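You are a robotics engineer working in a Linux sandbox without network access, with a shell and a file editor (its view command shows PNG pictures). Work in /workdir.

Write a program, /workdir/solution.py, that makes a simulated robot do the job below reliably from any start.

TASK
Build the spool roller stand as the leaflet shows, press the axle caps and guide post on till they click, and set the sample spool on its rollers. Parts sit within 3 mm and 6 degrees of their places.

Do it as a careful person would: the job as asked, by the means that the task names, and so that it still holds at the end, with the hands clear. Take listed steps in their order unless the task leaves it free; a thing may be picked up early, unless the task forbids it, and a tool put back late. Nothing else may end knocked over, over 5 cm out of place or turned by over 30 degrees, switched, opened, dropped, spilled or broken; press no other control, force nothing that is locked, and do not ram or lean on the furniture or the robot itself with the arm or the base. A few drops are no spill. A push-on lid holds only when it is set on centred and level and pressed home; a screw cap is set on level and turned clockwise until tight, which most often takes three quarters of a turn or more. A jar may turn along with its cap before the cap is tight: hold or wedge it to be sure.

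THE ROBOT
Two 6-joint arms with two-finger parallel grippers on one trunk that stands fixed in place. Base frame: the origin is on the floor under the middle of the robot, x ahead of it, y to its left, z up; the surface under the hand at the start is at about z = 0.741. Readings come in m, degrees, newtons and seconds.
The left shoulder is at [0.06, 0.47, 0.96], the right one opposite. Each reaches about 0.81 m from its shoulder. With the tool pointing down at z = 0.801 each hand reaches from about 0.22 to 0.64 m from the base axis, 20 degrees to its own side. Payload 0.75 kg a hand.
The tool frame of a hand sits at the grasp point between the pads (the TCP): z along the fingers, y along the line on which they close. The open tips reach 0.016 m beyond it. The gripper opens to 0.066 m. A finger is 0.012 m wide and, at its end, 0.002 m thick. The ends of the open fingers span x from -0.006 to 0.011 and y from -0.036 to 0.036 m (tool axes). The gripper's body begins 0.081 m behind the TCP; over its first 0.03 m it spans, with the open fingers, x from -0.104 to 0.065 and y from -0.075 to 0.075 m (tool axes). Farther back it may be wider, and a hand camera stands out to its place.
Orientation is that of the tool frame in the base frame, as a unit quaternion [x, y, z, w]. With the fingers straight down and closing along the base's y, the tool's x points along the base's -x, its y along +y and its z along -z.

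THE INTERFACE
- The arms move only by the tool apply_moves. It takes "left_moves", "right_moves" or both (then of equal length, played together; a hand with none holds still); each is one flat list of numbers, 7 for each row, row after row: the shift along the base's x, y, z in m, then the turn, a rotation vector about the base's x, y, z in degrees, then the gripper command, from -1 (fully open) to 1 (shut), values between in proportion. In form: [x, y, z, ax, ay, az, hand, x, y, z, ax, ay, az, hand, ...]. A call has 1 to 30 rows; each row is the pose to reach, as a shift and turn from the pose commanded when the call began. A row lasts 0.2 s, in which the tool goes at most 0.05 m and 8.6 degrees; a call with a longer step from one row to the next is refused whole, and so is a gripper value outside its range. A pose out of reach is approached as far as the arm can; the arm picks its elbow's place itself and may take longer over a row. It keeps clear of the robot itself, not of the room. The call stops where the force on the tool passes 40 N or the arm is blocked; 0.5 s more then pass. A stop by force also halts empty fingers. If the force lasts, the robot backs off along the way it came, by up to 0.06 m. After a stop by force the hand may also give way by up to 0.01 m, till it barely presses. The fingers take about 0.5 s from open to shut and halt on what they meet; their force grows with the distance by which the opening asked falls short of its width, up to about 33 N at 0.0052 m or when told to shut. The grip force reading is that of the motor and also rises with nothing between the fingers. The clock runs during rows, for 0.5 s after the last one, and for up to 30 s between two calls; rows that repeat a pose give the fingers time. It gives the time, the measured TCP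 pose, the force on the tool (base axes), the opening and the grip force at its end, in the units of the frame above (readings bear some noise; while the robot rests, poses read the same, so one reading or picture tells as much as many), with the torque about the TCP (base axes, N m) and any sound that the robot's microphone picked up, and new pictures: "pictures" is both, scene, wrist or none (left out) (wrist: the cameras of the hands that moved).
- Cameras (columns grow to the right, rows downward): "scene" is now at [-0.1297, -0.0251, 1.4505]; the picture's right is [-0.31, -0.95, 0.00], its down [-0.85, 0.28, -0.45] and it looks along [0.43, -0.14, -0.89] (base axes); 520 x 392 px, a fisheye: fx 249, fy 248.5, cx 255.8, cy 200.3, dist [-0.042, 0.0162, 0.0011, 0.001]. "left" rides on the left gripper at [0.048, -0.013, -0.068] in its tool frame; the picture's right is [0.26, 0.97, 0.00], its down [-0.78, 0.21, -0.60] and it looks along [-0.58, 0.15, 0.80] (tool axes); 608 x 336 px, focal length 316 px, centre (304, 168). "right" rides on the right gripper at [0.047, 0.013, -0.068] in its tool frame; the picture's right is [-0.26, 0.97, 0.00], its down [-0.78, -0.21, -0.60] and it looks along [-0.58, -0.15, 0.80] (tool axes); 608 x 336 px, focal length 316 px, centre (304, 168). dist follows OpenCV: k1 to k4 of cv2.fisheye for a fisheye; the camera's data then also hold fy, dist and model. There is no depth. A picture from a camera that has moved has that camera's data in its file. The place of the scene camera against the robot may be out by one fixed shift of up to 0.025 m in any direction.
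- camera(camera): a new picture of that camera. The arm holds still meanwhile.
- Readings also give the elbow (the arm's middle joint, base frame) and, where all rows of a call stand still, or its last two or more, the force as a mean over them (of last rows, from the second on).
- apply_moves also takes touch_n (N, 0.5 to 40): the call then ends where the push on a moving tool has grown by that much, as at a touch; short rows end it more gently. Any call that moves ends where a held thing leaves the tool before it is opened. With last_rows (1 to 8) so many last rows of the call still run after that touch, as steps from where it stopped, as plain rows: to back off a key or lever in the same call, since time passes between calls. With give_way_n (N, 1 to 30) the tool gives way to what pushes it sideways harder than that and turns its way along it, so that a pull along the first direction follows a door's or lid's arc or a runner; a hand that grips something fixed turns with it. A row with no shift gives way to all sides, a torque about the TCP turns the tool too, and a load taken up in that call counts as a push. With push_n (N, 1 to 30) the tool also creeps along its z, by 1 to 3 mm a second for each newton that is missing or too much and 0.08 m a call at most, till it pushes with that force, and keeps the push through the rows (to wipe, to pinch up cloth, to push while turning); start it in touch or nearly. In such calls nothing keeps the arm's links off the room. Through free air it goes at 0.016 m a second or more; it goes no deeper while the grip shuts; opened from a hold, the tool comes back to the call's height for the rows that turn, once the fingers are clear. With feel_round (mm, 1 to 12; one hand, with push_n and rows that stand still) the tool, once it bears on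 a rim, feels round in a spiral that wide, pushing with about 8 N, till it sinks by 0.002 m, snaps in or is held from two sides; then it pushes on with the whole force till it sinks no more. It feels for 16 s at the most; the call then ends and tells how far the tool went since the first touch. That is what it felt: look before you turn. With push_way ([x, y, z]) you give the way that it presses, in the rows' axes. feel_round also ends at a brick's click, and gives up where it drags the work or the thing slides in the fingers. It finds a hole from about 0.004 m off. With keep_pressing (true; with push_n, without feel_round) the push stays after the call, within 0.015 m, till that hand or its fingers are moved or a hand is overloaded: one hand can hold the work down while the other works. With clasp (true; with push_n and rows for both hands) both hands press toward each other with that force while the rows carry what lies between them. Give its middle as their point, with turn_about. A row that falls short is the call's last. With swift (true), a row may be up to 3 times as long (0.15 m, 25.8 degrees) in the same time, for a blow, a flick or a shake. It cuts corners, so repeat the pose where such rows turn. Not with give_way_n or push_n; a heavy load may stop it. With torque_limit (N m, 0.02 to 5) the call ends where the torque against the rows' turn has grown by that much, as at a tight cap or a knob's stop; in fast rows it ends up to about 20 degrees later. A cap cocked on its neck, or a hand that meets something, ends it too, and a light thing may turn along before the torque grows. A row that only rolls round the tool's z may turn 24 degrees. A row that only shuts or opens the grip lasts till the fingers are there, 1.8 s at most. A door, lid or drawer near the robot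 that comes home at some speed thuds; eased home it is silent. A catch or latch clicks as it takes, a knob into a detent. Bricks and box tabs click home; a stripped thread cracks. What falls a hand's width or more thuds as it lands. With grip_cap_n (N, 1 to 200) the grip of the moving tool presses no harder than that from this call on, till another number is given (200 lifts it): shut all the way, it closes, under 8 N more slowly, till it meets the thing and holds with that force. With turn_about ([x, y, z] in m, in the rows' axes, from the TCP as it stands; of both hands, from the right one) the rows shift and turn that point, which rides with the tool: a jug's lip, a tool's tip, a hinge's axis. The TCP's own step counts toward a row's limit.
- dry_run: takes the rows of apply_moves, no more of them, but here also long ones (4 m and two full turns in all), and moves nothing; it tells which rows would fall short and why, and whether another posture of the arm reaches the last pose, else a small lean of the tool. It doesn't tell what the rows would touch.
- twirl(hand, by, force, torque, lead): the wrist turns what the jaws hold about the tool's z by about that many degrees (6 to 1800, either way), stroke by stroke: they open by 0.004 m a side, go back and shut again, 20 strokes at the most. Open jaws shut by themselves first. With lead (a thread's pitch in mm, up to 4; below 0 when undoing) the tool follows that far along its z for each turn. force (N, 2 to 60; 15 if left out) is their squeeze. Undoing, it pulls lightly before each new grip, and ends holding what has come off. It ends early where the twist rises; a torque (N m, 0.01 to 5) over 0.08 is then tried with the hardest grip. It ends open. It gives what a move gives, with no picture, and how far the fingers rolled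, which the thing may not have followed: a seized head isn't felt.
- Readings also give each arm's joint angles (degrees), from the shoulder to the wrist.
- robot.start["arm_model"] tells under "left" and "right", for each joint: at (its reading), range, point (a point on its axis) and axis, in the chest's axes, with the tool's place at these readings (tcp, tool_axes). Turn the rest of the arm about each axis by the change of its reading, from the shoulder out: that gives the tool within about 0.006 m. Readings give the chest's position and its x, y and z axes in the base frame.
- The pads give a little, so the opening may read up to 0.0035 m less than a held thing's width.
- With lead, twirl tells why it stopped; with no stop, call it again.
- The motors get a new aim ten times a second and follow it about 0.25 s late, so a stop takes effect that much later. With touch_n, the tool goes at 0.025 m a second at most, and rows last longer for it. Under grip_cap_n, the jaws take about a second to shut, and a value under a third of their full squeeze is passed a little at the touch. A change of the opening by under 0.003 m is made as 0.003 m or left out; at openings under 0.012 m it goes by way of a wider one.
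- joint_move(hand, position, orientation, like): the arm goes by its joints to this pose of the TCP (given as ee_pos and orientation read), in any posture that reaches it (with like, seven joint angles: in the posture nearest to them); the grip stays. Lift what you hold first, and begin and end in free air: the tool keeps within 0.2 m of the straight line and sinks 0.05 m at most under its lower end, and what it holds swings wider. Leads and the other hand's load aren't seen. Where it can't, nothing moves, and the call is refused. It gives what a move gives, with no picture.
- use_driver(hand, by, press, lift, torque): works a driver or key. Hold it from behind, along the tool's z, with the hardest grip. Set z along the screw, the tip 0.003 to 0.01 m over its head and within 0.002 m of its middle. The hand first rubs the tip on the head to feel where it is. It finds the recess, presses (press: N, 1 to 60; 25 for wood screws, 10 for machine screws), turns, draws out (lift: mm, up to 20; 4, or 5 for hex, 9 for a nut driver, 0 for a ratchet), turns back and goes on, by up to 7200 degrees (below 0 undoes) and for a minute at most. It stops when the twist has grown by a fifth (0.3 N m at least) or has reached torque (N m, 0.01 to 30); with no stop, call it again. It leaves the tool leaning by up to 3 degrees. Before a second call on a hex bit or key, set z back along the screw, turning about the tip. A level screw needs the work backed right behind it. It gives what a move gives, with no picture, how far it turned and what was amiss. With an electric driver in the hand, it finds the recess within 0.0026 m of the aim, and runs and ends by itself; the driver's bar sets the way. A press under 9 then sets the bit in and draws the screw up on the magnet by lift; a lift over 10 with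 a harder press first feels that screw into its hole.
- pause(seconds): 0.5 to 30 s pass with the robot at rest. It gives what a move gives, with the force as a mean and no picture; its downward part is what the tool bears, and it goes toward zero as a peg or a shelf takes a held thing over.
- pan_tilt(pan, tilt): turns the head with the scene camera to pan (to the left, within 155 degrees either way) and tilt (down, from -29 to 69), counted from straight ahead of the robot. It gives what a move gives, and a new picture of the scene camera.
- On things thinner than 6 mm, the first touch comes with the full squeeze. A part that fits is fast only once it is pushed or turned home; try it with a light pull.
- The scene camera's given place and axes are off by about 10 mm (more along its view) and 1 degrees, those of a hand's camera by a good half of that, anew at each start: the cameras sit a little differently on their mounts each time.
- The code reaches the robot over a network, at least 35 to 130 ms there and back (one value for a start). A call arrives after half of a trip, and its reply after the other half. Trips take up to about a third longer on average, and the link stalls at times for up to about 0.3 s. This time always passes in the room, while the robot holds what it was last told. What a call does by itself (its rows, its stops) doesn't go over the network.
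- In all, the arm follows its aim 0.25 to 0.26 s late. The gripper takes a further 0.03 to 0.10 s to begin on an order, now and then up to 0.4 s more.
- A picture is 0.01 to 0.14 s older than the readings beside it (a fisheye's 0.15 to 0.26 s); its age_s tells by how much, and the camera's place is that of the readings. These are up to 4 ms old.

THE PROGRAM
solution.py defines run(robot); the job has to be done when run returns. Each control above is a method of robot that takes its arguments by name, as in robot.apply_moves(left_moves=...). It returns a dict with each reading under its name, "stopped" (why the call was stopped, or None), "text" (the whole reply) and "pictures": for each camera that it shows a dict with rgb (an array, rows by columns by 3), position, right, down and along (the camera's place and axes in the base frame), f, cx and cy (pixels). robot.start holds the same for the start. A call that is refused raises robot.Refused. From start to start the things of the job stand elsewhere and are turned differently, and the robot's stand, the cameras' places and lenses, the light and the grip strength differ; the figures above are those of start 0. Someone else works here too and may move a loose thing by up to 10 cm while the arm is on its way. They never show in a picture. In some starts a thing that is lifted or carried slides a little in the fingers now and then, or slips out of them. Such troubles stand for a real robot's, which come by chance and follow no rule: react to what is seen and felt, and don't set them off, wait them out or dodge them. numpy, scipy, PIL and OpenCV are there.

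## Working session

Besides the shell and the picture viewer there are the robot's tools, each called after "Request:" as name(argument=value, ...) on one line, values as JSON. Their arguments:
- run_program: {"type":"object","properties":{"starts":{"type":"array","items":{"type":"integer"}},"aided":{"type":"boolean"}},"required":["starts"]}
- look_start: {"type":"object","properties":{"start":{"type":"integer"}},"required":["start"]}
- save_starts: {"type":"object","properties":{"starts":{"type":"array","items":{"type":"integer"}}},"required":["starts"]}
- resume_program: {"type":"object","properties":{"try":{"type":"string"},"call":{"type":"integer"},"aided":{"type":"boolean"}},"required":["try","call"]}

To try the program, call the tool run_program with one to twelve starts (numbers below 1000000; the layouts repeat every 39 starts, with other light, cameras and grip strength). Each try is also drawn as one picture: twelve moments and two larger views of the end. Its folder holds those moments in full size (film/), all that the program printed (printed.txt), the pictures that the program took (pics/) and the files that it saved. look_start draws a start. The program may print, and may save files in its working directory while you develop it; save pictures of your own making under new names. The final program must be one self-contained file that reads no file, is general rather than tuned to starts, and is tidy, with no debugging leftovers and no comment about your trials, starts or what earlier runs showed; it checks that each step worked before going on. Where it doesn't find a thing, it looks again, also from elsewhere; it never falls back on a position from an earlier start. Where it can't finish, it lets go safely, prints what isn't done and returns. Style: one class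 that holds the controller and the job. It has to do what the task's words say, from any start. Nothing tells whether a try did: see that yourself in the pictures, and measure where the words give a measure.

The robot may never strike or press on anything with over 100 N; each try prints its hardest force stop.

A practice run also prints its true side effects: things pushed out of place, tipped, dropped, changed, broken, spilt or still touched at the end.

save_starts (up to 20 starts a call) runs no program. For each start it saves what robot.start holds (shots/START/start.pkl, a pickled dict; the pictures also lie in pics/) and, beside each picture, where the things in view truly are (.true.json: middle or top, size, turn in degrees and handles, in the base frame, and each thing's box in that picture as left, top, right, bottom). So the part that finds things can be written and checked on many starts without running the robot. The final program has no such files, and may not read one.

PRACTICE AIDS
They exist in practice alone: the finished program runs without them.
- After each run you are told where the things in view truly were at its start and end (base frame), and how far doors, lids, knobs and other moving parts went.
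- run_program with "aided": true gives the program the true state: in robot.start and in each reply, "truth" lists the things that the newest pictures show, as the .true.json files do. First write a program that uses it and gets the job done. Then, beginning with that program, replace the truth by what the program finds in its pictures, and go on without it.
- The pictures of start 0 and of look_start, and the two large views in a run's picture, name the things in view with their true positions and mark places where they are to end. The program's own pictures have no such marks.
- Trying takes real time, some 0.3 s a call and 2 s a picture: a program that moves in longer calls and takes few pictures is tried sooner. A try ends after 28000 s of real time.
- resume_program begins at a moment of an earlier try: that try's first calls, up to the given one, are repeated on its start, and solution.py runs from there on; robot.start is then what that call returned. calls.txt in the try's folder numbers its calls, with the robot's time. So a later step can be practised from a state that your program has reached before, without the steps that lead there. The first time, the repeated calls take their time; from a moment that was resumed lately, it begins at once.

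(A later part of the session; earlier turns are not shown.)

View /workdir/v/a.png

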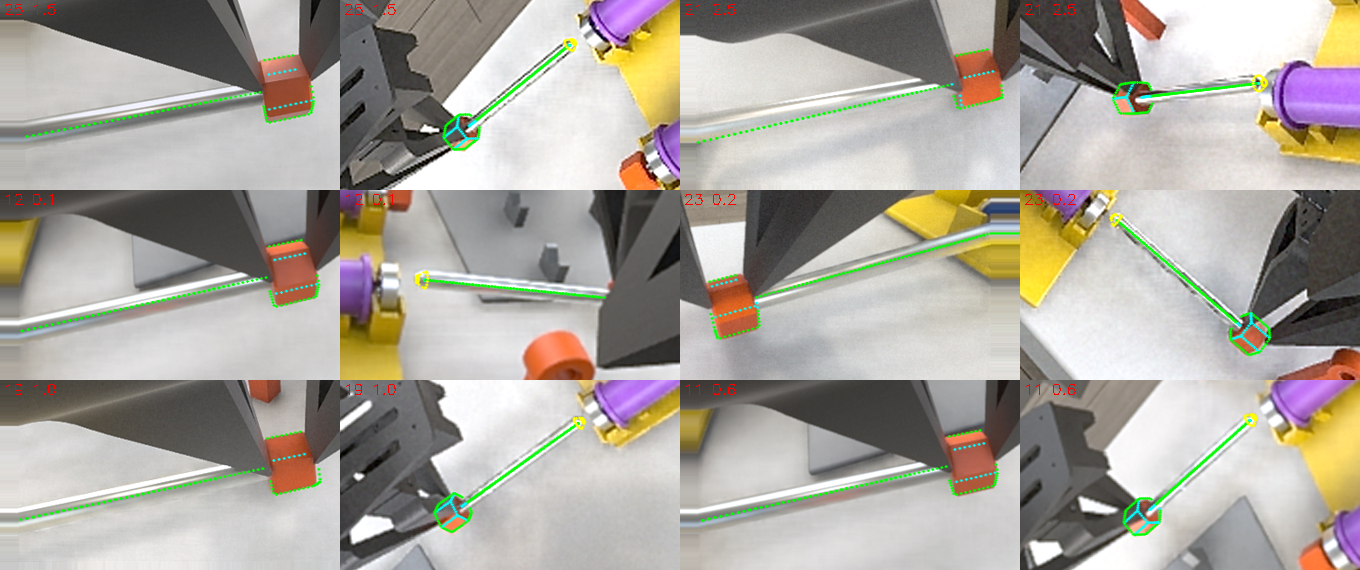

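```bash
cd /workdir && cat > /tmp/e.py <<'E'
exec(open('/workdir/tools/ed.py').read())
sub("SHAFT_RADIUS, SHEEN_HEIGHT, SAT, FLOOR = 3.7 * MM, 0 * MM, 0.12, 0.4\n","")
sub("np.minimum(unlike / SAT, 1) @ np.hanning(23) / 11, (7, 1))[:, 3:-3] - FLOOR","np.minimum(10 * unlike, 1) @ np.hanning(23) / 11, (7, 1))[:, 3:-3] - 0.45")
sub("""    points[shaft] = points[shaft] * X + T[2, :3] * SHEEN_HEIGHT
    stride[shaft, 0] = SHAFT_RADIUS / 4 * view.focal / project(view, apply(T, points[shaft]))[1]
""","""    stride[shaft, 0] = norm(points[shaft, 1:], axis=1) / 4 * view.focal / project(view, apply(T, points[shaft]))[1]
    points[shaft] *= X
""")
sub("def feed(self, arm, step, home, end, limit, helper=None):","def feed(self, arm, step, home, end, limit, helper=None, patience=1):")
sub("stalls < (9 if helper and limit > 12 else 1):","stalls < patience:")
fn('withdrawn','''
def dipped(step, x, angle):
    """The motion that dips a part's nose by so many degrees, about a point so far behind the middle of its seat."""
    pivot = pose(step.seat[:3, 3]) @ at(x)
    return pivot @ at(turn=-Y * angle) @ inv(pivot)


def withdrawn(step, out, dip=3):
    """The motion that takes a part so far out of its seat.

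    An axle goes in with its nose dipped, or it would drive the near bearing up out of its pocket.
    """
    return dipped(step, 35, dip * min(out / (90 * MM), 1) ** 2 * (step.kind is AXLE)) @ pose(step.way * out)
''')
fn('thread','''
    def find_bore(self, arm, step, seat, helper):
        """Pecks at the near bearing with an axle's nose, in the middle and round about; tells whether it sank in."""
        outs = []
        for y, z in (0, 0), (0, -3), (0, 3), (0, 0), (2.8, -1.6), (-2.8, -1.6), (2.8, 1.6), (-2.8, 1.6):
            self.offer(arm, step, at(0, y, z) @ seat)
            out = self.feed(arm, step, self.holding_at(arm, at(0, y, z) @ seat), step.depth - 5 * MM, 5, helper)
            if out < np.clip(max(outs, default=0) - 2 * MM, step.depth - 3.3 * MM, step.depth - 1.5 * MM):
                return True
            outs.append(out)
            arm.push = np.zeros(6)
        return False

    def pass_bearing(self, arm, step, seat, limit, helper):
        """Pushes an axle's nose through the near bearing into the roller; tells whether it got into the bearing.

        The hand keeps the nose down, and slackens where it sticks so that the bearing can settle.
        """
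        home = dipped(step, 49, 3) @ self.holding_at(arm, seat)
        for _ in range(4):
            out = self.feed(arm, step, home, IN_ROLLER, limit, helper, 3)
            if out <= IN_ROLLER:
                break
            self.ease_off()
            self.glide(arm, self.base.pose @ withdrawn(step, out + 4 * MM) @ home, free=False)
        return out < IN_BEARING

    def thread(self, arm, number, seat):
        """Pushes an axle through the near bearing and the roller, and lets go; tells whether it found the bore."""
        step, known, axle = STEPS[number], self.base.pose, arm.load
        backing, limit = self.backing(number, known, arm.side), min(24, thrust(step, known, arm.side))
        if not backing:
            raise RuntimeError('no hand can hold the base')
        helper = self.hold_base(backing)
        self.shift(self.base, known)
        self.recheck(self.base, [self.look(arm)], SLID)
        end = step.short - (4 if axle.on else 1) * MM
        if (axle.on or self.find_bore(arm, step, seat, helper)) and self.pass_bearing(arm, step, seat, limit, helper):
            axle.on = self.base
            out = self.feed(arm, step, self.holding_at(arm, seat), end, limit, helper, 9)
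            axle.pose, arm.load = self.base.pose @ pose(step.way * out) @ seat, None
            self.release(arm)
        else:
            axle.on = None
            self.ease_off()
            self.advance(arm, step, seat, step.depth + RUN_UP, stride=4 * MM, free=False)
        self.release(helper)
        return bool(axle.on)
''')
sub("AXLES_DONE = 8\n","AXLES_DONE = 8\nIN_BEARING, IN_ROLLER = 87 * MM, 74 * MM\n")
sub("prior = certainty((1.5, 0.5, 1.5, 2, 5, 1.5), arm.load.pose, arm.pose @ pose(FINGERTIPS))","""sway = 5 if arm.load.kind is AXLE else 2
        prior = certainty((1.5, 0.5, 1.5, sway, 5, 1.5), arm.load.pose, arm.pose @ pose(FINGERTIPS))""")
sub("""        seen = self.inspect(arm, [own] + [second] * self.tie(second, self.base))
        if not seen:""","""        if not self.inspect(arm, [own] + [second] * self.tie(second, self.base)):""")
E
python3 /tmp/e.py; ./build.sh; python3 tools/ev.py 098_start8 640 672 '^(fit|PRINT|TEXT|>)' y | cut -c1-120 | tail -12; python3 tools/pics.py 098_start8 3 .6 610-668; cat tools/ofit.py | head -20
```

```text
656 > refind axle 
656 > find axle 
662 f203 find axle .58/160 d [1.1 -.7 0 0 0 -.9] err[1.2 1 -10.4] yaw -108/-71 tilt 82 
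668 f210 find axle .60/161 d [-.9 -.1 -.1 0 0 1.5] err[2 .2 -10.4] yaw -110/-71 tilt 82 
668 > seize axle axle 
668 trouble: 6 the axle cannot be gripped 
668 > free_hands 
671 f214 conf base .86/483 d [.5 -.3 -.1 0 0 0] err[-1.3 2 0] yaw -105/-105 
671 > mount 6 
671 > seize axle axle 
671 trouble: 6 the axle cannot be gripped 
671 > free_hands 
exec(open('/workdir/solution.py').read()); exec(open('/workdir/tools/st.py').read())
def load(run):
    d=sorted(glob.glob(f'/workdir/runs/{run}*'),key=len)[0]; L=pickle.load(open(d+'/log.pkl','rb')); L['run']=run; return L
def at_call(L,i,side):
    b=state(L['run'],next(iter(L['states']))); f=[f for f in L['fits'] if f['views'][0][0]<=i][-1]
    for t,(n,T,on,lost) in zip(b.things,f['things']): t.pose,t.on,t.lost=T,None if on is None else b.things[on],lost
    b.shift(b.things[f['n']],f['pose']); r=L['calls'][i][2]
    for a in b.arms.values(): a.load=None
    b.read([c[2] for c in L['calls'][:i] if c[0]!='camera' and not isinstance(c[2],str)][-1]); b.robot=Record(camera=lambda **k:r)
    return b,b.look(b.arms[side]),f
```

View /workdir/v/a.png

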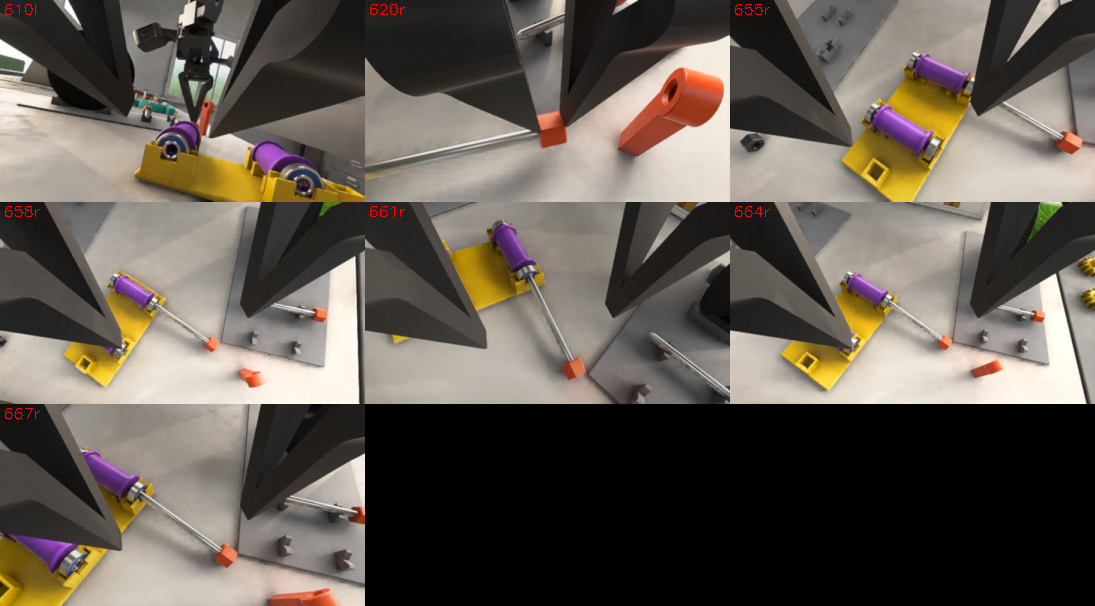

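```bash
cd /workdir && cat > /tmp/e.py <<'E'
exec(open('/workdir/tools/ed.py').read())
fn('empty_seats','''
    def lodged(self, thing, step):
        """How a part would lie on the base if let go in a step's seat. An axle stays as far out, and droops."""
        T = inv(self.base.pose) @ thing.pose
        if step.kind is not AXLE:
            return T if thing.on is self.base else step.seat
        return (withdrawn(step, np.clip(T[0, 3] - step.seat[0, 3], 0, step.depth), -7)
                @ frame(step.seat[:3, 3], T[:3, 2] * (Y + Z), np.cross(T[:3, 2], X)))

    def empty_seats(self, thing):
        """The free seats for a part, on the racks and on the base."""
        seats = [(rack, seat) for rack in self.things for held, seat in rack.kind.holds if held is thing.kind]
        seats += [(self.base, self.lodged(thing, step)) for step in STEPS if step.kind is thing.kind]
        return [(holder, seat) for holder, seat in seats
                if all(norm((rider.pose - holder.pose @ seat)[:3, 3]) > 8 * MM
                       for rider in self.family(holder) if rider.kind is thing.kind)]
''')
sub("self.empty_seats(thing.kind)","self.empty_seats(thing)")
sub("""        tail, T = -0.6 * step.nose, inv(self.base.pose) @ thing.pose
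        if step.kind is AXLE:
            T = withdrawn(step, T[0, 3] - step.seat[0, 3], -7) @ frame(step.seat[:3, 3], T[:3, 2] * (Y + Z), np.cross(T[:3, 2], X))
        if thing.on is self.base and self.lies_in(thing, self.base, T, tail):
""","""        tail = -0.6 * step.nose
        if thing.on is self.base and self.lies_in(thing, self.base, self.lodged(thing, step), tail):
""")
sub("""        begun = seated and step.kind is AXLE
        if begun:
""","""        if seated and step.kind is AXLE:
""")
sub("            if not begun:\n","            if not thing.on:\n")
E
python3 /tmp/e.py; ./build.sh; grep -n "calibrate_arms" runs/098_start9/ev.txt | cut -c1-40; python3 tools/ev.py 098_start9 100 200 '^(sfit|cal|PRINT|>)' | awk '$2=="sfit"{if($1==l)next; l=$1} 1' | cut -c1-110 | tail -22
```

```text
4:  21   23.2 > calibrate_arms 0.29 0.19
135: 242  415.9 > calibrate_arms 0.2 0.0
220: 359  720.4 > calibrate_arms 0.2 0.0
103 sfit 67 sightings axle cap .99/88 d [0 -.2 0 0 0 -1.3] err[11.4 26.5 .7] tilt 90 
109 dbg hole .012 .76 -61 
115 dbg hole .02 .77 119 
115 > find axle cap 
115 sfit 78 sightings axle cap .71/34 d [.7 -.8 0 0 0 4.8] err[8.9 -4.3 .7] tilt 90 
120 sfit 88 sightings axle cap 1.00/88 d [.3 -.7 -.1 0 0 -1.6] err[7.8 -2.8 .6] tilt 90 
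123 dbg hole 1.11 .76 -71 
128 dbg hole .018 .76 109 
128 > stage_base 
128 > move_to_spot axle cap 
128 > seize axle cap axle cap 
134 > close_on right axle cap 
160 > release right 
169 > move_to_spot guide post 
169 > seize guide post guide post 
173 > close_on right guide post 
197 > release right 
```

```bash
cd /workdir && python3 tools/ev.py 098_start25 1690 1800 '^(fit|PRINT|TEXT|> [lr])' y | cut -c1-120 | head -32; grep "dbg hole" runs/098_start25/ev.txt; python3 tools/tru.py 098_start25 1700 1790 -20 | cut -c1-200; python3 tools/tru.py 098_start25 1700 1790 60 | cut -c1-200
```

```text
1690 TEXT heard: snap 
1690 dbg vice 17 -1.7 
1690 > release left 
1705 f246 lies base .83/608 d [1.6 .1 -.6 .2 -.1 -.4] err[2.3 4.7 -.1] yaw -112/-112 
1709 f247 tie base .72/460 d [-1.2 -.3 .1 -.1 .1 .1] err[1 4.4 0] yaw -112/-112 
1709 f248 lies axle cap .68/174 d [-.1 -.1 -.5 .8 1.9 .3] err[2 5.1 -.4] yaw -112/157 tilt 90 
1709 seat 8 [.2 0 -.4] .7 
1713 f249 seiz axle cap .99/80 d [-2 -.7 .3 .1 0 -.3] err[-.9 4.2 -.1] yaw -82/98 tilt 90 
1724 > line_up left axle cap 
1735 f250 gaug base .84/551 d [-1 -1 .4 -.2 .2 -.3] err[1.3 3.7 .3] yaw -112/-112 
1735 f251 gaug base .65/468 d [-.2 .3 -.1 .2 .3 .2] err[1.1 4 .2] yaw -112/-112 
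1735 f252 gaug base .64/244 d [-.2 -.2 .3 -.1 0 0] err[.9 3.8 .5] yaw -112/-112 
1735 f253 tie base .80/553 d [.3 -.1 0 -.2 -.1 -.1] err[1.2 3.7 .5] yaw -112/-112 
1735 f254 insp axle cap .87/101 d [.5 -.2 -.3 .9 .2 .3] err[.5 3.9 .1] yaw -112/156 tilt 90 
1751 > release left 
1762 f255 lies base .85/707 d [.8 -.3 -.1 0 -.2 0] err[.7 4.5 .4] yaw -112/-112 
1765 f256 tie base .84/644 d [-1.4 0 .2 -.1 0 -.2] err[-.7 4.4 .6] yaw -112/-112 
1765 f257 lies axle cap NONE 
1768 f258 tie base .85/551 d [-.3 -.1 .1 0 0 .1] err[.4 4.4 .5] yaw -112/-112 
1768 f259 lies axle cap NONE 
1768 > refind axle cap 
1771 f260 lies base .85/718 d [-.2 .5 .2 .1 0 0] err[.5 5 .6] yaw -112/-112 
1774 f261 tie base .84/641 d [-.8 -.6 .1 0 .1 -.1] err[-.3 4.5 .7] yaw -112/-112 
1774 f262 lies axle cap NONE 
1777 f263 tie base .88/576 d [-.2 -.6 -.3 0 0 .1] err[.3 4.4 .3] yaw -112/-112 
1777 f264 lies axle cap NONE 
1783 f274 find axle cap .96/113 d [-.2 -.3 .2 0 0 -1] err[.8 4.4 .4] yaw 41/79 tilt 180 
1786 f284 find axle cap 1.00/121 d [-.2 .4 .2 0 0 -.3] err[.6 4.8 .6] yaw 177/79 tilt 180 
1786 dbg hole 1.918 .93 61 
1786 trouble: 9 the axle cap cannot be gripped 
1789 f285 conf base .90/645 d [.5 -.7 0 0 0 -.1] err[1 4.4 .6] yaw -112/-112 
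1789 trouble: 9 the axle cap cannot be gripped 
  96  219.5 PRINT dbg hole 1.004 0.76 -99
 101  234.2 PRINT dbg hole 0.044 0.59 82
 111  247.9 PRINT dbg hole 0.021 0.76 98
 116  262.9 PRINT dbg hole 0.996 0.85 -82
1786 2554.2 PRINT dbg hole 1.918 0.93 61
1704 B[0.36, -0.023]-112/0 bea(-35 0 1 y13 t7) bea(36 1 1 y-22 t-6) rol(0 1 0 y1 t0) axl(1 1 1 y-6 t0)
1726 B[0.36, -0.023]-112/0 bea(-35 0 1 y13 t7) bea(36 1 1 y-22 t-6) rol(0 1 0 y1 t0) axl(1 1 1 y-6 t0) cap(-66 -6 44 y-1 t0)
1733 B[0.36, -0.023]-112/0 bea(-35 0 1 y13 t7) bea(36 1 1 y-22 t-6) rol(0 1 0 y1 t0) axl(1 1 1 y-6 t0) cap(-72 3 0 y-2 t0)
1761 B[0.361, -0.024]-112/0 bea(-35 -1 1 y12 t6) bea(36 0 1 y-23 t-6) rol(1 -0 0 y1 t0) axl(2 0 1 y-34 t0) cap(-73 0 -17 y-79 t90)
1704 B[0.36, -0.023]-112/0 bea(-35 0 0 y7 t4) bea(36 1 1 y-7 t-3) rol(0 1 0 y0 t0) axl(1 1 0 y0 t0) cap(-51 0 0 y-1 t0)
1761 B[0.361, -0.024]-112/0 bea(-36 -1 0 y7 t4) bea(36 -0 1 y-6 t-3) rol(1 -0 0 y0 t0) axl(2 -0 0 y0 t0) cap(-51 -1 0 y-1 t0)
```

```bash
cd /workdir && cat tools/st.py; cat > /tmp/t.py <<'E'
exec(open('/workdir/tools/ofit.py').read())
L=load('098_start25'); b,v,f=at_call(L,1785,list(L['calls'][1785][2]['pictures'])[0]); b.done=9; t=b.parts[9]
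_print(t.lost,(twist(inv(b.base.pose)@t.pose)/U6).round(), t.pose[:3,0])
s=b.pick_station(t); _print(np.isfinite(s.costs).sum(2)[:,-4:], s.costs.min(2)[:,-4:]); p=choose_grip(s); _print(p and p.cost)
for d in L['drv']:
    if 1735<d[0]<1760 and d[1]=='left': _print(d[0],d[9],(apply(inv(b.base.pose)@forward('left',d[5]),FINGERTIPS)/MM).round(1),round(d[11]/MM,1),end='; ')
_print((inv(b.base.pose)@forward('left',[d for d in L['drv'] if d[0]==1750][0][5]))[:3,2])
E
python3 /tmp/t.py | tr -s ' '; python3 tools/ev.py 098_start9 242 360 '^(sfit|cal|PRINT|>)' | awk '$2=="sfit"{if($1==l)next; l=$1} 1' | cut -c1-110 | sed 's/sfit.*base//; s/ d \[[^]]*\]//'| head -24 | tr '\n' ';'; grep " cal " runs/098_start9/ev.txt
```

```text
# exec after solution.py: state(RUN, step) gives a Builder without a robot
import glob, pickle
def state(run, step):
    d = sorted(glob.glob(f'/workdir/runs/{run}*'),key=len)[0]; L = pickle.load(open(d + '/log.pkl', 'rb'))
    b = Builder(Record(start=L['start'])); unsnap(b, L['states'][step][1]); return b

print = _print
False [ -73. -19. 7. -121. -12. -121.] [-0. 0. 1.]
[[2 0 0 3]
 [2 0 0 2]] [[1.07 inf inf 0.52]
 [1.08 inf inf 0.6 ]]
None
1737 advance [-69. -19.4 22. ] 19.1; 1738 advance [-69.4 -21.3 19.9] 19.1; 1739 advance [-68.9 -19.3 20.9] 19.1; 1740 advance [-67.5 -19.7 21.1] 19.1; 1741 advance [-64.8 -19.5 20.9] 19.1; 1742 advance [-66.3 -21.2 20.8] 19.1; 1743 advance [-65.7 -20.4 20.9] 19.1; 1745 advance [-60.4 -21. 20.2] 19.1; 1746 advance [-59.4 -20.6 20.2] 19.1; 1748 advance [-59. -20.4 19.8] 19.1; 1749 advance [-57.6 -19.2 19.8] 19.1; 1751 advance [-56.7 -19.2 19.9] 19.1; 1754 release [-50.3 -21.9 33.8] 28.1; 1755 release [-49.6 -23.8 48.3] 28.1; 1756 release [-48.1 -26.3 62.7] 28.1; 242 > calibrate_arms .2 .08 4 ;247  .52/269 err[6.7 -2.3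 -4.7] ;251  .99/337 err[8.7 -1.9 1.3] ;255  .40/265 err[11.4 2.9 -1.4] ;259  .99/296 err[7.9 -1.7 .6] ;265  .57/216 err[9.1 -3.8 1.5] ;269  1.00/235 err[8 -1.5 0] ;273  .42/247 err[12.3 1.2 -2.3] ;276  .55/269 err[8.8 -3.1 -.1] ;281  .97/211 err[7.8 -4.8 -.3] ;283  .59/263 err[7.1 -2.2 -2.8] ;287  .99/301 err[8.4 -1.9 1] ;291  .38/263 err[11.8 2.6 -1.9] ;295  1.00/295 err[7.9 -2 .9] ;301  .58/209 err[9 -3.5 .1] ;305  1.00/231 err[8.2 -1.7 0] ;309  .41/244 err[12.5 1 -2.5] ;312  .52/268 err[8.9 -3.3 -.1] ;317  .95/209 err[8.4 -4.6 -.3] ;320  .56/270 err[6.8 -2.3 -4.9] ;324  .98/294 err[8.4 -1.8 1.2] ;328  .39/264 err[11.5 2.6 -1.9] ;332  1.00/295 err[7.8 -1.8 .7] ;338  .59/210 err[9.2 -3.7 1.2] ;  64  113.2 cal 0.7502274782297943 [ 0.18  0.02 -0.27 -0.63 -2.09  6.06] [-0.43 -0.46  0.07  0.   -1.35  0.99] err[ 9.  -3.3  0.2] yaw 152/152.0 tilt 0Traceback (most recent call last):
  File "/tmp/t.py", line 7, in <module>
    _print((inv(b.base.pose)@forward('left',[d for d in L['drv'] if d[0]==1750][0][5]))[:3,2])
                                            ~~~~~~~~~~~~~~~~~~~~~~~~~~~~~~~~~~~^^^
IndexError: list index out of range
```

```bash
cd /workdir && python3 tools/ev.py 098_start9 95 116 '^(fit|PRINT|>)' y | cut -c1-110; python3 tools/ev.py 098_start9 247 255 '^(sfit)' y | sed 's/ d \[[^]]*\]//' | cut -c1-90;  python3 tools/pics.py 098_start9 3 .6 100-114 246 254 264
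```

```text
98 f53 find guide post .99/87 d [-.6 -.5 -.1 .1 -.1 -4.7] err[8.2 -3.3 .7] yaw 122/-60 
98 > find axle cap 
103 f66 find axle cap .99/88 d [-1.2 -10.4 0 0 0 -7.5] err[11.4 26.5 .7] yaw 119/-125 tilt 90 
109 f76 find axle cap NONE 
109 dbg hole .012 .76 -61 
115 f77 find axle cap NONE 
115 dbg hole .02 .77 119 
115 > find axle cap 
247 sfit 107 sightings base .52/269 err[6.7 -2.3 -4.7] yaw 60/-120 
247 sfit 108 sightings base .39/274 err[-9 7.3 1.5] yaw -120/-120 
247 sfit 109 sightings base .08/295 err[14.6 -.4 12.5] yaw 106/-120 
251 sfit 110 sightings base .99/337 err[8.7 -1.9 1.3] yaw -120/-120 
251 sfit 111 sightings base .46/302 err[7.5 -1.6 1.3] yaw 60/-120 
251 sfit 112 sightings base .10/285 err[11.4 -7.8 0] yaw 6/-120 
255 sfit 113 sightings base .40/265 err[11.4 2.9 -1.4] yaw 60/-120 
255 sfit 114 sightings base .10/270 err[-14.5 6.3 -5.3] yaw -64/-120 
255 sfit 115 sightings base .07/290 err[5.8 9.5 9] yaw 107/-120 
```

View /workdir/v/a.png

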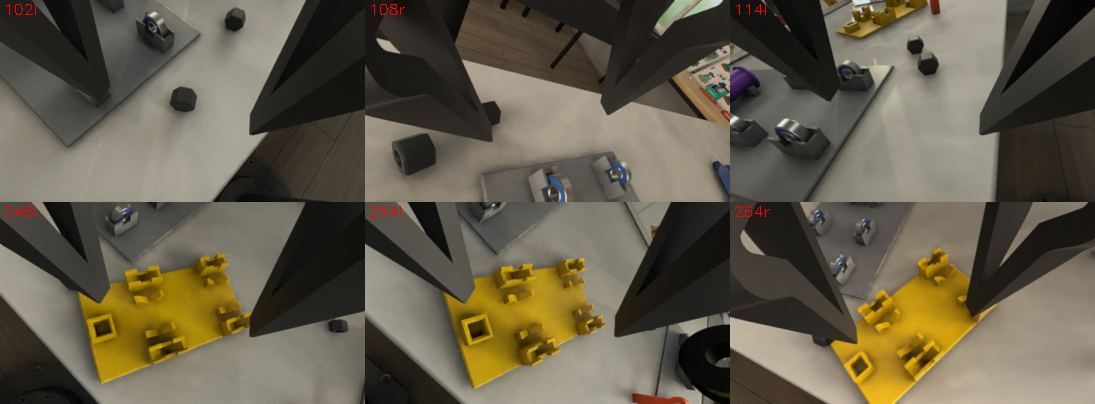

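```bash
cd /workdir && cat > /tmp/e.py <<'E'
exec(open('/workdir/tools/ed.py').read())
sub("""    middle = np.vstack([apply(offset, corners) for shape, offset in group
                        for corners, paint in zip(shape.solids, shape.colours) if paint == kind.colour]).mean(0)
""","""    corners = np.vstack([apply(offset, solid) for shape, offset in group
                         for solid, paint in zip(shape.solids, shape.colours) if paint == kind.colour])
    middle = (corners.min(0) + corners.max(0)) / 2
""")
sub("""                for found in self.sightings(self.base, self.look(arm), ANYHOW)[:1]:
                    if found.support > 0.8:
                        seen.append(Record(arm=arm, reading=arm.q - arm.offset, base=inv(arm.pose) @ found.pose,
                                           information=found.information))
""","""                found = self.sight_base(self.look(arm))
                if found:
                    seen.append(Record(arm=arm, reading=arm.q - arm.offset, base=inv(arm.pose) @ found.pose,
                                       information=found.information))
""")
sub("    def circle_base(",'''    def sight_base(self, view):
        """A convincing fit of the base to a view, or None."""
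        fits = self.sightings(self.base, view, ANYHOW) + [self.match(self.base, [view], self.base.pose, ANYHOW)]
        return next((found for found in fits if found.support > 0.8 and found.shown > 80), None)

    def circle_base(''')
fn('find_base','''
    def find_base(self):
        found = next(filter(None, map(self.sight_base, self.overviews())), None)
        if not found:
            raise RuntimeError('the base is nowhere to be seen')
        self.shift(self.base, found.pose)
        self.base.lost = False
''')
sub("""                        thing.lost = False
                        return self.find_hole(thing) if thing.kind is CAP else None
""","""                        thing.lost = thing.kind is CAP and not self.find_hole(thing)
                        if not thing.lost:
                            return
                        break
""")
fn('find_hole','''
    def find_hole(self, cap):
        """Looks at a cap's ends and notes the open one as its front; tells whether the views show which that is."""
        for _ in range(2):
            if cap.pose[2, 0] > -0.5:
                view = self.view_of(cap.pose[:3, 3], 0.14, cap.pose[:3, 0] + 0.3 * Z)
                if not self.recheck(cap, [view]):
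                    return False
                print('dbg hole', round(hollowness(view, cap.pose), 3))
                if hollowness(view, cap.pose) > 0.2:
                    return True
            cap.pose = cap.pose @ at(turn=Z * 180)
            if cap.pose[2, 0] < -0.5:
                return True
        return False
''')
sub("[:min(400, np.isfinite(costs).sum())]","[:min(2000, np.isfinite(costs).sum())]")
# the cap goes on with a waggle
sub("make_step(CAP, at(-51.5, y, 24), -X, 11, 4 * X, 1, 7,","make_step(CAP, at(-51.5, y, 24.3), -X, 11, 4 * X, -0.5, 7,")
sub("""            seat = aside @ seat
""","""            seat = aside @ seat
            if step.kind is CAP:
                self.advance(arm, step, at(z=2) @ seat, out, free=False)
""")
sub("""        Where it comes to stand on the rim, it is slid a little to each side.
""","""        Where it comes to stand on the rim, it is slid a little to each side. A cap is waggled up and down,
        as the base would slide away rather than raise the hand.
""")
# top grips for fallen parts and a second stopover
sub("""    \"\"\"Grips that turn a fallen part by a right angle. The hand can lean farther to its camera's side.\"\"\"
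    return [grip for way in ways
            for grip in pinches(point, closing, width, (38 * way, -52 * way), beyond, 2, spare, [way])]
""","""    \"\"\"Grips that turn a fallen part by a right angle, or move it as it lies.

    The hand can lean farther to its camera's side.
    \"\"\"
    return pinches(point, closing, width, (90, -90), 1.5, 2, spare, ways) + [
        grip for way in ways for grip in pinches(point, closing, width, (38 * way, -52 * way), beyond, 2, spare, [way])]
""")
sub("def free_spots(kind, outline, obstacles, table, pitch, yaws):","def free_spots(kind, outline, obstacles, table, pitch, rests):")
sub("pose(middle) @ yaws @ kind.rests[0]\n                      for","pose(middle) @ rests for")
sub("self.table, 0.02, turns(Z, 24))]","self.table, 0.02, turns(Z, 24))]")
fn('bring_within_reach','''
    def spots_for(self, thing, rest, keep_out):
        """The poses in which a thing could be set down to rest like this."""
        return [T for T in free_spots(thing.kind, self.outline, self.bodies(thing), self.table, 0.02, turns(Z, 12) @ rest)
                if not any(collide(shape, U, thing.kind.shape, T, 12 * MM) for shape, U in keep_out)]

    def relay(self, thing, spots, target, limit=np.inf):
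        """Moves a thing to the spot from which a second grip best takes it to a target; tells whether it did."""
        source, best = self.pick_station(thing), None
        stops = [self.table_station(thing, T) for T in spots]
        for stop in sorted(stops, key=lambda stop: grip_costs(source, stop).min() + grip_costs(stop, target).min()):
            onward = grip_costs(stop, target).min()
            first = onward < limit and choose_grip(source, stop, limit=limit - onward)
            second = first and choose_grip(stop, target, limit=limit - first.cost)
            if second:
                limit, best = first.cost + second.cost - 0.2, stop
        if best:
            self.move_to_spot(thing, best.poses[0])
        return bool(best)

    def bring_within_reach(self, thing, target, keep_out=()):
        """Sets a thing down elsewhere if no one grip takes it to a target with ease, or if it must make room.

        A fallen thing that no hand can set upright where it lies is first moved to where one can.
        """
        source = self.pick_station(thing)
        direct = not keep_out and choose_grip(source, target)
        limit = direct.cost - 3 if direct else np.inf
        if limit >= grip_costs(source).min() + grip_costs(target).min():
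            spots = self.spots_for(thing, thing.kind.rests[0], keep_out)
            if spots and not self.relay(thing, spots, target, limit) and not direct:
                lying = pose(-np.r_[thing.pose[:2, 3], self.table]) @ thing.pose
                upright = make_station(thing.kind, np.vstack(np.array(spots)[:, None] @ thing.kind.alike), LIFT,
                                       self.table, source.obstacles)
                if self.relay(thing, self.spots_for(thing, lying, keep_out), upright):
                    self.relay(thing, spots, target)
''')
sub("        self.persist(partial(self.calibrate_arms, 0.2, 0.08, 4), 2)\n","        with suppress(RuntimeError):\n            self.persist(partial(self.calibrate_arms, 0.2, 0.08, 4), 1)\n")
sub("from functools import","from contextlib import suppress\nfrom functools import")
E
python3 /tmp/e.py; ./build.sh; cat > /tmp/t.py <<'E'
exec(open('/workdir/tools/ofit.py').read())
import time
def mv(s,t,T): _print('  move',(twist(inv(s.base.pose)@T)/U6).round(),end=''); s.shift(t,T)
Builder.move_to_spot=mv
L=load('098_start25'); b,v,f=at_call(L,1785,list(L['calls'][1785][2]['pictures'])[0]); b.done=9; t=b.parts[9]
def go(b,n):
    t=b.parts[n]; t0=time.time(); b.bring_within_reach(t,b.step_station(n,b.base.pose)); p=choose_grip(b.pick_station(t),b.step_station(n,b.base.pose)); _print(' ->',t.kind.name,p and round(p.cost,1),round(time.time()-t0),'s')
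go(b,9); rng=np.random.default_rng(0)
for run,n,r in ('098_start1',10,1),('098_start12',10,2),('098_start18',10,1),('098_start1',2,1),('098_start12',8,2):
    b=state(run,n); t=b.parts[n]; t.on=None; S=b.spots_for(t,t.kind.rests[r],()); t.pose=S[rng.integers(len(S))]; go(b,n)
E
timeout 570 python3 /tmp/t.py | tr -s ' '; tools/fd.sh 098_start0 2513 2700
```

```text
 move [-177. -94. 7. 32. -86. 32.] move [-203. -83. 8. 0. -0. 142.] -> axle cap 0.1 9 s
 -> guide post None 2 s
 -> guide post None 2 s
 -> guide post None 2 s
 move [-242. -108. 12. -0. 0. -165.] -> bearing 0.1 1 s
 move [ 75. -83. 8. 0. 1. 55.] -> axle cap 0.2 1 s
2513 seat 7(20.6 -.1 -.2)1.7;v6 19.5;v16 18.8;v20 17;v31 16.4;v30 16.3;vr 30 14.1;v30 13.9;vr 33 12.7;vr 32 10.9;v32 10.7;vr 28 9.4;vr 33 8;v33 7.8;vr 28 6.5;vr 33 5.5;v33 4.9;vr 30 3.8;vr 27 3.1;vr 33 2;v32 1.5;vr 0 -11.1;2657 seat 7(4.3 1 1.5)1.4;2690 seat 5(.3 .6 1.1)2;
```

```bash
cd /workdir && cat > /tmp/t.py <<'E'
exec(open('/workdir/tools/ofit.py').read())
b=state('098_start1',10); t=b.parts[10]; t.on=None; S=b.spots_for(t,t.kind.rests[1],()); _print(len(S),len(b.spots_for(t,t.kind.rests[0],())))
t.pose=S[50]; s=b.pick_station(t); _print(s.costs.min(2)[:,22:].round(1))
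for k,g in enumerate(POST.grips):
    for j,T in enumerate(s.poses):
        tool=T@g.tool
        if k>=22 and tool[2,2]<-.5: _print(k,round(tool[2,2],2),[round((apply(U,sh.corners)[:,2].min()-b.table)/MM,1) for sh,U in hand_bodies(tool,g.opening)],[collide(sh,U,POST.shape,T,.5*MM) for sh,U in hand_bodies(tool,g.opening)],end=';')
L=load('098_start0'); b,v,f=at_call(L,[i for i,c in enumerate(L['calls']) if c[0]=='camera'][-1],list([c for c in L['calls'] if c[0]=='camera'][-1][2]['pictures'])[0]); _print(len(L['calls']))
E
timeout 570 python3 /tmp/t.py | tr -s ' ' | sed 's/np.float64//g; s/np.//g'; python3 tools/ev.py 098_start0 2690 2800 '^(fit|PRINT|>|TEXT|REF)' y | cut -c1-110
```

```text
1616 2176
[[inf inf inf inf 1.7 2.1 1.7 2.1 inf inf inf inf inf inf inf inf]
 [0.3 0. 0. 0.3 3. 0.4 3. 0.4 inf inf inf inf inf inf inf inf]]
22 -1.0 [(4.5), (83.5)] [False, False];23 -1.0 [(4.5), (83.5)] [False, False];24 -1.0 [(4.5), (83.5)] [False, False];25 -1.0 [(4.5), (83.5)] [False, False];26 -0.62 [(2.0), (4.8)] [False, False];27 -0.79 [(2.9), (10.5)] [False, False];28 -0.62 [(2.0), (4.8)] [False, False];29 -0.79 [(2.9), (10.5)] [False, False];2728
2690 f319 tie base .81/615 d [-.4 -.4 .3 -.1 .3 .1] err[-8.6 1.2 1.6] yaw -106/-106 
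2690 f320 lies roller .96/197 d [.6 .1 1.1 -1.8 -1.3 1] err[-7.9 1.8 .3] yaw -105/-168 tilt 88 
2690 seat 5 [.3 .6 1.1] 2 
2690 > press_home 7 .0043031726611110505 
2696 f321 reac base .73/353 d [-.9 .9 -.4 -.1 .3 .3] err[-9.1 2.5 .9] yaw -106/-106 
2717 trouble: 7 there is no free way for the hand 
2717 Not mounted: axle, axle cap, axle cap, guide post, spool - there is no free way for the hand 
2717 > free_hands 
2717 > release left 
2728 2728 calls 179 pics 3407.9 s; real 4443 
```

```bash
cd /workdir && cat > /tmp/t.py <<'E'
exec(open('/workdir/tools/ofit.py').read())
b=state('098_start1',10); t=b.parts[10]; _print(choose_grip(b.step_station(10,b.base.pose)) is None, b.effort(10,b.base.pose,b.supply(10),30))
L=load('098_start0'); b,v,f=at_call(L,2695,'left'); b.done=7; b.read(L['calls'][2716][2]); p=b.pressing(7,b.base.pose); a=b.arms[p.side]; goal=b.base.pose@p.grip.tool@BACK_OFF
_print(p.side,p.ratchet.side,a.width,[is_clear(a.side,goal,66,b.hand(b.other(a)),0,m*MM) for m in (0,2,4,6)],is_clear(a.side,goal,66,b.bodies()+b.fence,b.table,0),(gap(p.ratchet.way[0],b.other(a).pose)/U6).round(1),b.other(a).width,p.ratchet.grip.opening,(a.pose[:3,3]/MM).round())
_print([(round(h*1000),is_clear(a.side,goal@pose(-Z*h),66,b.hand(b.other(a)),0,2*MM),is_clear(a.side,pose(Z*h)@goal,66,b.hand(b.other(a)),0,2*MM)) for h in (.02,.04,.08,.12,.16)])
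E
timeout 570 python3 /tmp/t.py | tr -s ' ' | sed 's/np.float64//g; s/np.//g'; grep -c "slide_base" runs/098_start{1,12,18}/ev.txt
```

```text
False 0.066805919599841
right left 0.0661 [True, True, True, False] True [ 0.4 1.4 -2.9 -0.1 -0.2 0.1] 0.0218 22 [ 330. -420. 1071.]
[(20, True, True), (40, True, True), (80, True, True), (120, True, True), (160, True, True)]
runs/098_start1/ev.txt:2
runs/098_start12/ev.txt:1
runs/098_start18/ev.txt:2
```

```bash
cd /workdir && cat >> /tmp/t.py <<'E'
c0=is_clear; ob=b.bodies()+b.fence+b.hand(b.other(a))
def is_clear(side,T,o,obs,tab,m=.0005,loads=()):
    r=c0(side,T,o,obs,tab,m,loads)
    if not r: _print((gap(goal,T)/U6).round(),[i-len(obs) for i,x in enumerate(obs) if not c0(side,T,o,[x],tab,m)],end=';')
    return r
_print(b.route(a,goal,2*MM) is None); is_clear=c0
b=state('098_start1',10); t=b.parts[10]; S=b.spots_for(t,t.kind.rests[1],()); t.pose=S[50]; src=b.pick_station(t); tg=b.step_station(10,b.base.pose); U=b.spots_for(t,t.kind.rests[0],())
st=sorted([b.table_station(t,T) for T in U],key=lambda s:grip_costs(src,s).min()); _print(grip_costs(src,st[0]).min(),grip_costs(st[0],tg).min(),choose_grip(src,st[0]))
for k in 26,27:
    g=POST.grips[k]
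    for T in list(st[0].poses)+list(src.poses):
        tool=T@g.tool; _print(k,round(tool[2,2],2),[collide(sh,U,POST.shape,T,.5*MM) for V in (tool,tool@BACK_OFF) for sh,U in hand_bodies(V,g.opening)],end=';')
E
timeout 570 python3 /tmp/t.py | tail -n +4 | tr -s ' ' | sed 's/np.float64//g; s/np.//g' | cut -c1-900
```

```text
[ 29. -58. 74. 3. -9. 5.] [-15];[ 19. -53. 81. 2. -8. 4.] [-15];[ 4. -36. 82. 1. -4. 2.] [-15];[-10. -13. 76. 0. 0. -0.] [-15];[ -7. -10. 74. 0. 0. -0.] [-15];[-4. -7. 78. 0. 0. -0.] [-15];[ 0. -2. 60. 0. 0. -0.] [-15];[ 29. -58. 74. 3. -9. 5.] [-15];[ 23. -90. 84. 2. -8. 5.] [-15];[ 11. -74. 84. 1. -5. 2.] [-15];[ -5. -56. 94. 0. -0. 0.] [-15];[ -2. -33. 83. 0. 0. 0.] [-15];[ 0. -26. 90. 0. 0. -0.] [-15];[ 3. -19. 94. 1. 1. -0.] [-15];True
3.4621219097584213 0.11874221845270001 None
26 -0.79 [False, False, False, False];26 -0.79 [False, False, False, False];26 0.62 [False, False, False, False];26 -0.62 [False, False, False, False];27 -0.62 [False, False, False, False];27 -0.62 [False, False, False, False];27 -0.79 [False, False, False, False];27 0.79 [False, False, False, False];
```

```bash
cd /workdir && cat > /tmp/t.py <<'E'
exec(open('/workdir/tools/ofit.py').read())
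b=state('098_start1',10); t=b.parts[10]; S=b.spots_for(t,t.kind.rests[1],()); U=b.spots_for(t,t.kind.rests[0],())
for T in S[50::300]:
    t.pose=T; src=b.pick_station(t); ok=[(h,k) for h,k,j in np.argwhere(np.isfinite(src.costs)) if serves(HANDS[h],POST.grips[k],src.poses[j],src)]; _print([f'{h}:{k}' for h,k in ok])
for T in U[50::500]:
    src=b.table_station(t,T); ok=[(h,k) for h,k,j in np.argwhere(np.isfinite(src.costs)) if k>21 and serves(HANDS[h],POST.grips[k],src.poses[j],src)]; _print('U',[f'{h}:{k}' for h,k in ok])
E
timeout 570 python3 /tmp/t.py | tr -d "',"
```

```text
[1:22 1:23 1:24 1:25]
[0:22 0:23 0:24 0:25]
[0:22 0:23 0:24 0:25]
[0:26 0:27 0:28 0:29]
[]
[]
U [0:34 0:35 0:36 0:37 1:26 1:28]
U [0:26 0:27 0:28 0:29 0:34 0:34 0:35 0:36 0:36 0:37]
U [0:27 0:29 1:27 1:29]
U [0:26 0:27 0:28 0:29 0:34 0:35 0:36 0:37]
U []
```

```bash
cd /workdir && cat > /tmp/e.py <<'E'
exec(open('/workdir/tools/ed.py').read())
fn('route','''
    def route(self, arm, goal, margin=15 * MM, swerve=0 * X):
        """Joint angles along the lowest way to a tool pose that keeps a margin from everything, or None."""
        loads = placed(self.group(arm.load), inv(arm.pose) @ arm.load.pose) if arm.load else []
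        obstacles = self.bodies(arm.load) + self.fence + self.hand(self.other(arm))
        ends = np.array([apply(T, FINGERTIPS) for T in (arm.pose, goal)])
        for shy, height in product((0, 0.04), (0, 0.08, 0.11, 0.15, 0.2, 0.26, 0.32)):
            knots = [arm.q, inverse(arm.side, goal)]
            for T in arm.pose, goal:
                rise = self.table + height - T[2, 3]
                if rise > 0:
                    home, apart = unit(np.array([SHOULDER[arm.side] - T[:3, 3], (T - self.other(arm).pose)[:3, 3]]))
                    above = pose(rise * (Z + swerve) + (0.25 * rise * home + shy * apart) * [1, 1, 0]) @ T
                    knots.insert(-1, np.clip(inverse(arm.side, above), JOINT_LOW, JOINT_HIGH))
            tools = (forward(arm.side, q) for a, b in zip(knots, knots[1:])
                     for q in np.linspace(a, b, 2 + int(2 * row_count(arm.side, a, b)))[1:])
            if all(is_clear(arm.side, T, round(arm.width / MM), obstacles, self.table,
                            min(margin, 0.2 * norm(ends - apply(T, FINGERTIPS), axis=1).min()), loads) for T in tools):
                return knots[1:]
        return None
''')
sub("""            knots = self.route(arm, goal) or self.route(arm, goal, 7 * MM) or self.route(arm, goal, 2 * MM)
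""","""            options = product((15 * MM, 7 * MM, 2 * MM, 0), 0.4 * np.array([0 * X, X, Y, -X, -Y]))
            knots = next(filter(None, (self.route(arm, goal, *option) for option in options)), None)
""")
fn('go_first','''
    def go_first(self, arm, point, tools, costs, obstacles=()):
        """Travels to the cheapest viewpoint with room around it and a free line of sight; tells whether it did."""
        solid = self.bodies() + self.fence + self.hand(self.other(arm)) + list(obstacles)
        screens = [(shape, inv(T)) for shape, T in solid if not engulfs(shape, T, point, 10 * MM)]
        roomy = (T for T in tools[np.argsort(costs)[:min(2000, np.isfinite(costs).sum())]]
                 if all(cast(shape, (U @ T @ arm.mount)[:3, 3], apply(U, [point])) > 1 for shape, U in screens)
                 and is_clear(arm.side, T, OPEN, solid, self.table, 25 * MM))
        for T in islice(roomy, 60):
            if self.route(arm, T):
                self.travel(arm, T)
                self.set_fingers(arm, OPEN)
                return True
        return False
''')
sub("from itertools import product, tee","from itertools import islice, product, tee")
E
python3 /tmp/e.py; ./build.sh; cat > /tmp/t.py <<'E'
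exec(open('/workdir/tools/ofit.py').read())
import time
def mv(s,t,T): _print('m',end=''); s.shift(t,T)
Builder.move_to_spot=mv; rng=np.random.default_rng(0)
for run in '098_start1','098_start12','098_start18':
  for r in 1,1,2:
    n=10; b=state(run,n); t=b.parts[n]; S=[T for T in b.spots_for(t,t.kind.rests[r],()) if norm((T-t.pose)[:2,3])<.06]; t.pose=S[rng.integers(len(S))]
    t0=time.time(); b.bring_within_reach(t,b.step_station(n,b.base.pose)); p=choose_grip(b.pick_station(t),b.step_station(n,b.base.pose)); _print(' ->',p and round(p.cost,1),round(time.time()-t0),'s',end='; ')
L=load('098_start0'); b,v,f=at_call(L,2695,'left'); b.done=7; b.read(L['calls'][2716][2]); p=b.pressing(7,b.base.pose); a=b.arms[p.side]; goal=b.base.pose@p.grip.tool@BACK_OFF
_print([bool(b.route(a,goal,m*MM,.4*s)) for m in (7,2,0) for s in (0*X,X,Y,-X,-Y)])
E
timeout 570 python3 /tmp/t.py | tr -s ' '
```

```text
mm -> 0.1 3 s; mm -> 0.1 3 s; m -> 0.1 1 s; m -> 0.1 1 s; mm -> 0.1 3 s; -> 1.6 0 s; m -> 0.1 1 s; m -> 0.1 1 s; mm -> 0.1 3 s; [False, False, False, False, False, False, False, True, False, False, False, True, True, True, False]
```

```bash
cd /workdir && cat > /tmp/e.py <<'E'
exec(open('/workdir/tools/ed.py').read())
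sub("""        raise RuntimeError(f'the {thing.kind.name} cannot be gripped')
""","""        thing.lost = not thing.on
        raise RuntimeError(f'the {thing.kind.name} cannot be gripped')
""")
fsub('tools/hook.py','< 9000','< 11000')
E
python3 /tmp/e.py; cat > /tmp/stop.py <<'E'

_ph = Builder.press_home
def press_home(self, *a): raise KeyError
Builder.press_home = press_home
E
python3 tools/resume.py 098_start3 6 /tmp/stop.py
```

```text
098_start3 call 646
```

Request:
resume_program(try="098_start3", call=646, aided=true)

```text
start 3: the program ran to its end; ended at 1214 s after 227 calls; force stops 0; side effects: none; picture: runs/101_start3/film.png
truly, at the start (base frame, m): roller stand base middle [0.458, -0.034, 0.758], turned 111.0 degrees; blue bearing middle [0.41, 0.224, 0.766], turned -174.0 degrees; blue bearing middle [0.418, 0.153, 0.766], turned -174.0 degrees; blue bearing middle [0.475, 0.232, 0.766], turned -174.0 degrees; blue bearing middle [0.483, 0.16, 0.766], turned -174.0 degrees; flanged roller middle [0.548, 0.204, 0.768], turned -174.0 degrees; flanged roller middle [0.618, 0.211, 0.768], turned -174.0 degrees; steel axle middle [0.423, -0.235, 0.764], turned -14.0 degrees; steel axle middle [0.474, -0.246, 0.764], turned -14.0 degrees; small sample spool middle [0.581, -0.266, 0.82], turned -12.0 degrees; black axle cap middle [0.393, 0.078, 0.754], turned 119.0 degrees; filament guide post middle [0.309, -0.135, 0.779], turned -121.0 degrees; bearing rack middle [0.518, 0.2, 0.756], turned -84.0 degrees; axle rack middle [0.529, -0.254, 0.755], turned -102.0 degrees
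truly, at the end (base frame, m): roller stand base middle [0.38, 0.0, 0.758], turned -92.0 degrees; blue bearing middle [0.441, 0.035, 0.77], turned -26.0 degrees; blue bearing middle [0.439, -0.037, 0.77], turned -10.0 degrees; blue bearing middle [0.361, 0.037, 0.77], turned 178.0 degrees; blue bearing middle [0.359, -0.035, 0.77], turned -2.0 degrees; flanged roller middle [0.439, 0.0, 0.769], turned 0.0 degrees; flanged roller middle [0.36, 0.001, 0.769], turned 178.0 degrees; steel axle middle [0.439, -0.019, 0.77], turned -1.0 degrees; steel axle middle [0.474, -0.246, 0.764], turned -14.0 degrees; small sample spool middle [0.581, -0.266, 0.82], turned -12.0 degrees; black axle cap middle [0.499, -0.142, 0.754], turned 30.0 degrees; filament guide post middle [0.309, -0.135, 0.779], turned -121.0 degrees; axle rack middle [0.529, -0.254, 0.755], turned -102.0 degrees; bearing rack middle [0.517, 0.201, 0.756], turned -84.0 degrees; blue t-shirt middle [0.503, 0.584, 0.767], its own corners (two of the hem, then the upper outer ends) [[0.452, 0.562, 0.749], [0.507, 0.59, 0.747], [0.534, 0.522, 0.747], [0.461, 0.7, 0.747]], the middle of its top edge [0.549, 0.619, 0.747], 22% lying open; planet gear middle [0.518, -0.446, 0.758], turned -84.0 degrees
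EXC KeyError() ['build:1977', 'persist:1955', 'mount:1930', 'press_home:1994']
224 calls 8 pics 1213.5 s; real 307
```

```bash
cd /workdir && tools/fd.sh 101_start3 | cut -c1-900; ./build.sh
```

```text
0:95.6;1:93.2;0:91;0:90.8;2:90.8;4:90.6;5:90.6;0:90.3(1.6 2.1);2:90.4(1.5 .8);4:90.4(1.3 .7);6:90.4(1.4 .7);8:89.1;9:89.1;11:88.6;12:88.6;14:87.9;15:87.6;17:87.5;19:85.5;19:78.1(-.9 3);16:73.7(1.1 3);0:73.4;2:73.6;4:73.6;6:73.5;8:73.2(-.1 2.1);10:73.4;12:73.4;13:73.1;15:73;17:73;19:73;21:67.1(-1.2 1.7);18:59(-1.1 4.6);15:55.9(.4 2.4);14:55.8;16:55.8;18:55.7;20:55.4;21:55.2;23:52.2;22:40.8(-2.2 4.8);19:31.2(-2.3 4.3);16:26.1(-1 3.1);13:25.7(-.3 1.5);15:25.7;17:25.4;R;19:25.1;R;R;R;20:23.9;R;R;R;21:17.7(-1 2.4);R;R;R;18:17.8(-.7 1.7);R;R;R;20:17.5;R;R;R;22:17.4;R;R;24:15(-.3 1.6);R;R;R;224 seat 6(16.7 .3 .4)1.9;224 EXC KeyError()('build:1977', 'persist:1955', 'mount:193;224 224 calls 8 pics 1213.5 s; real 307;
```

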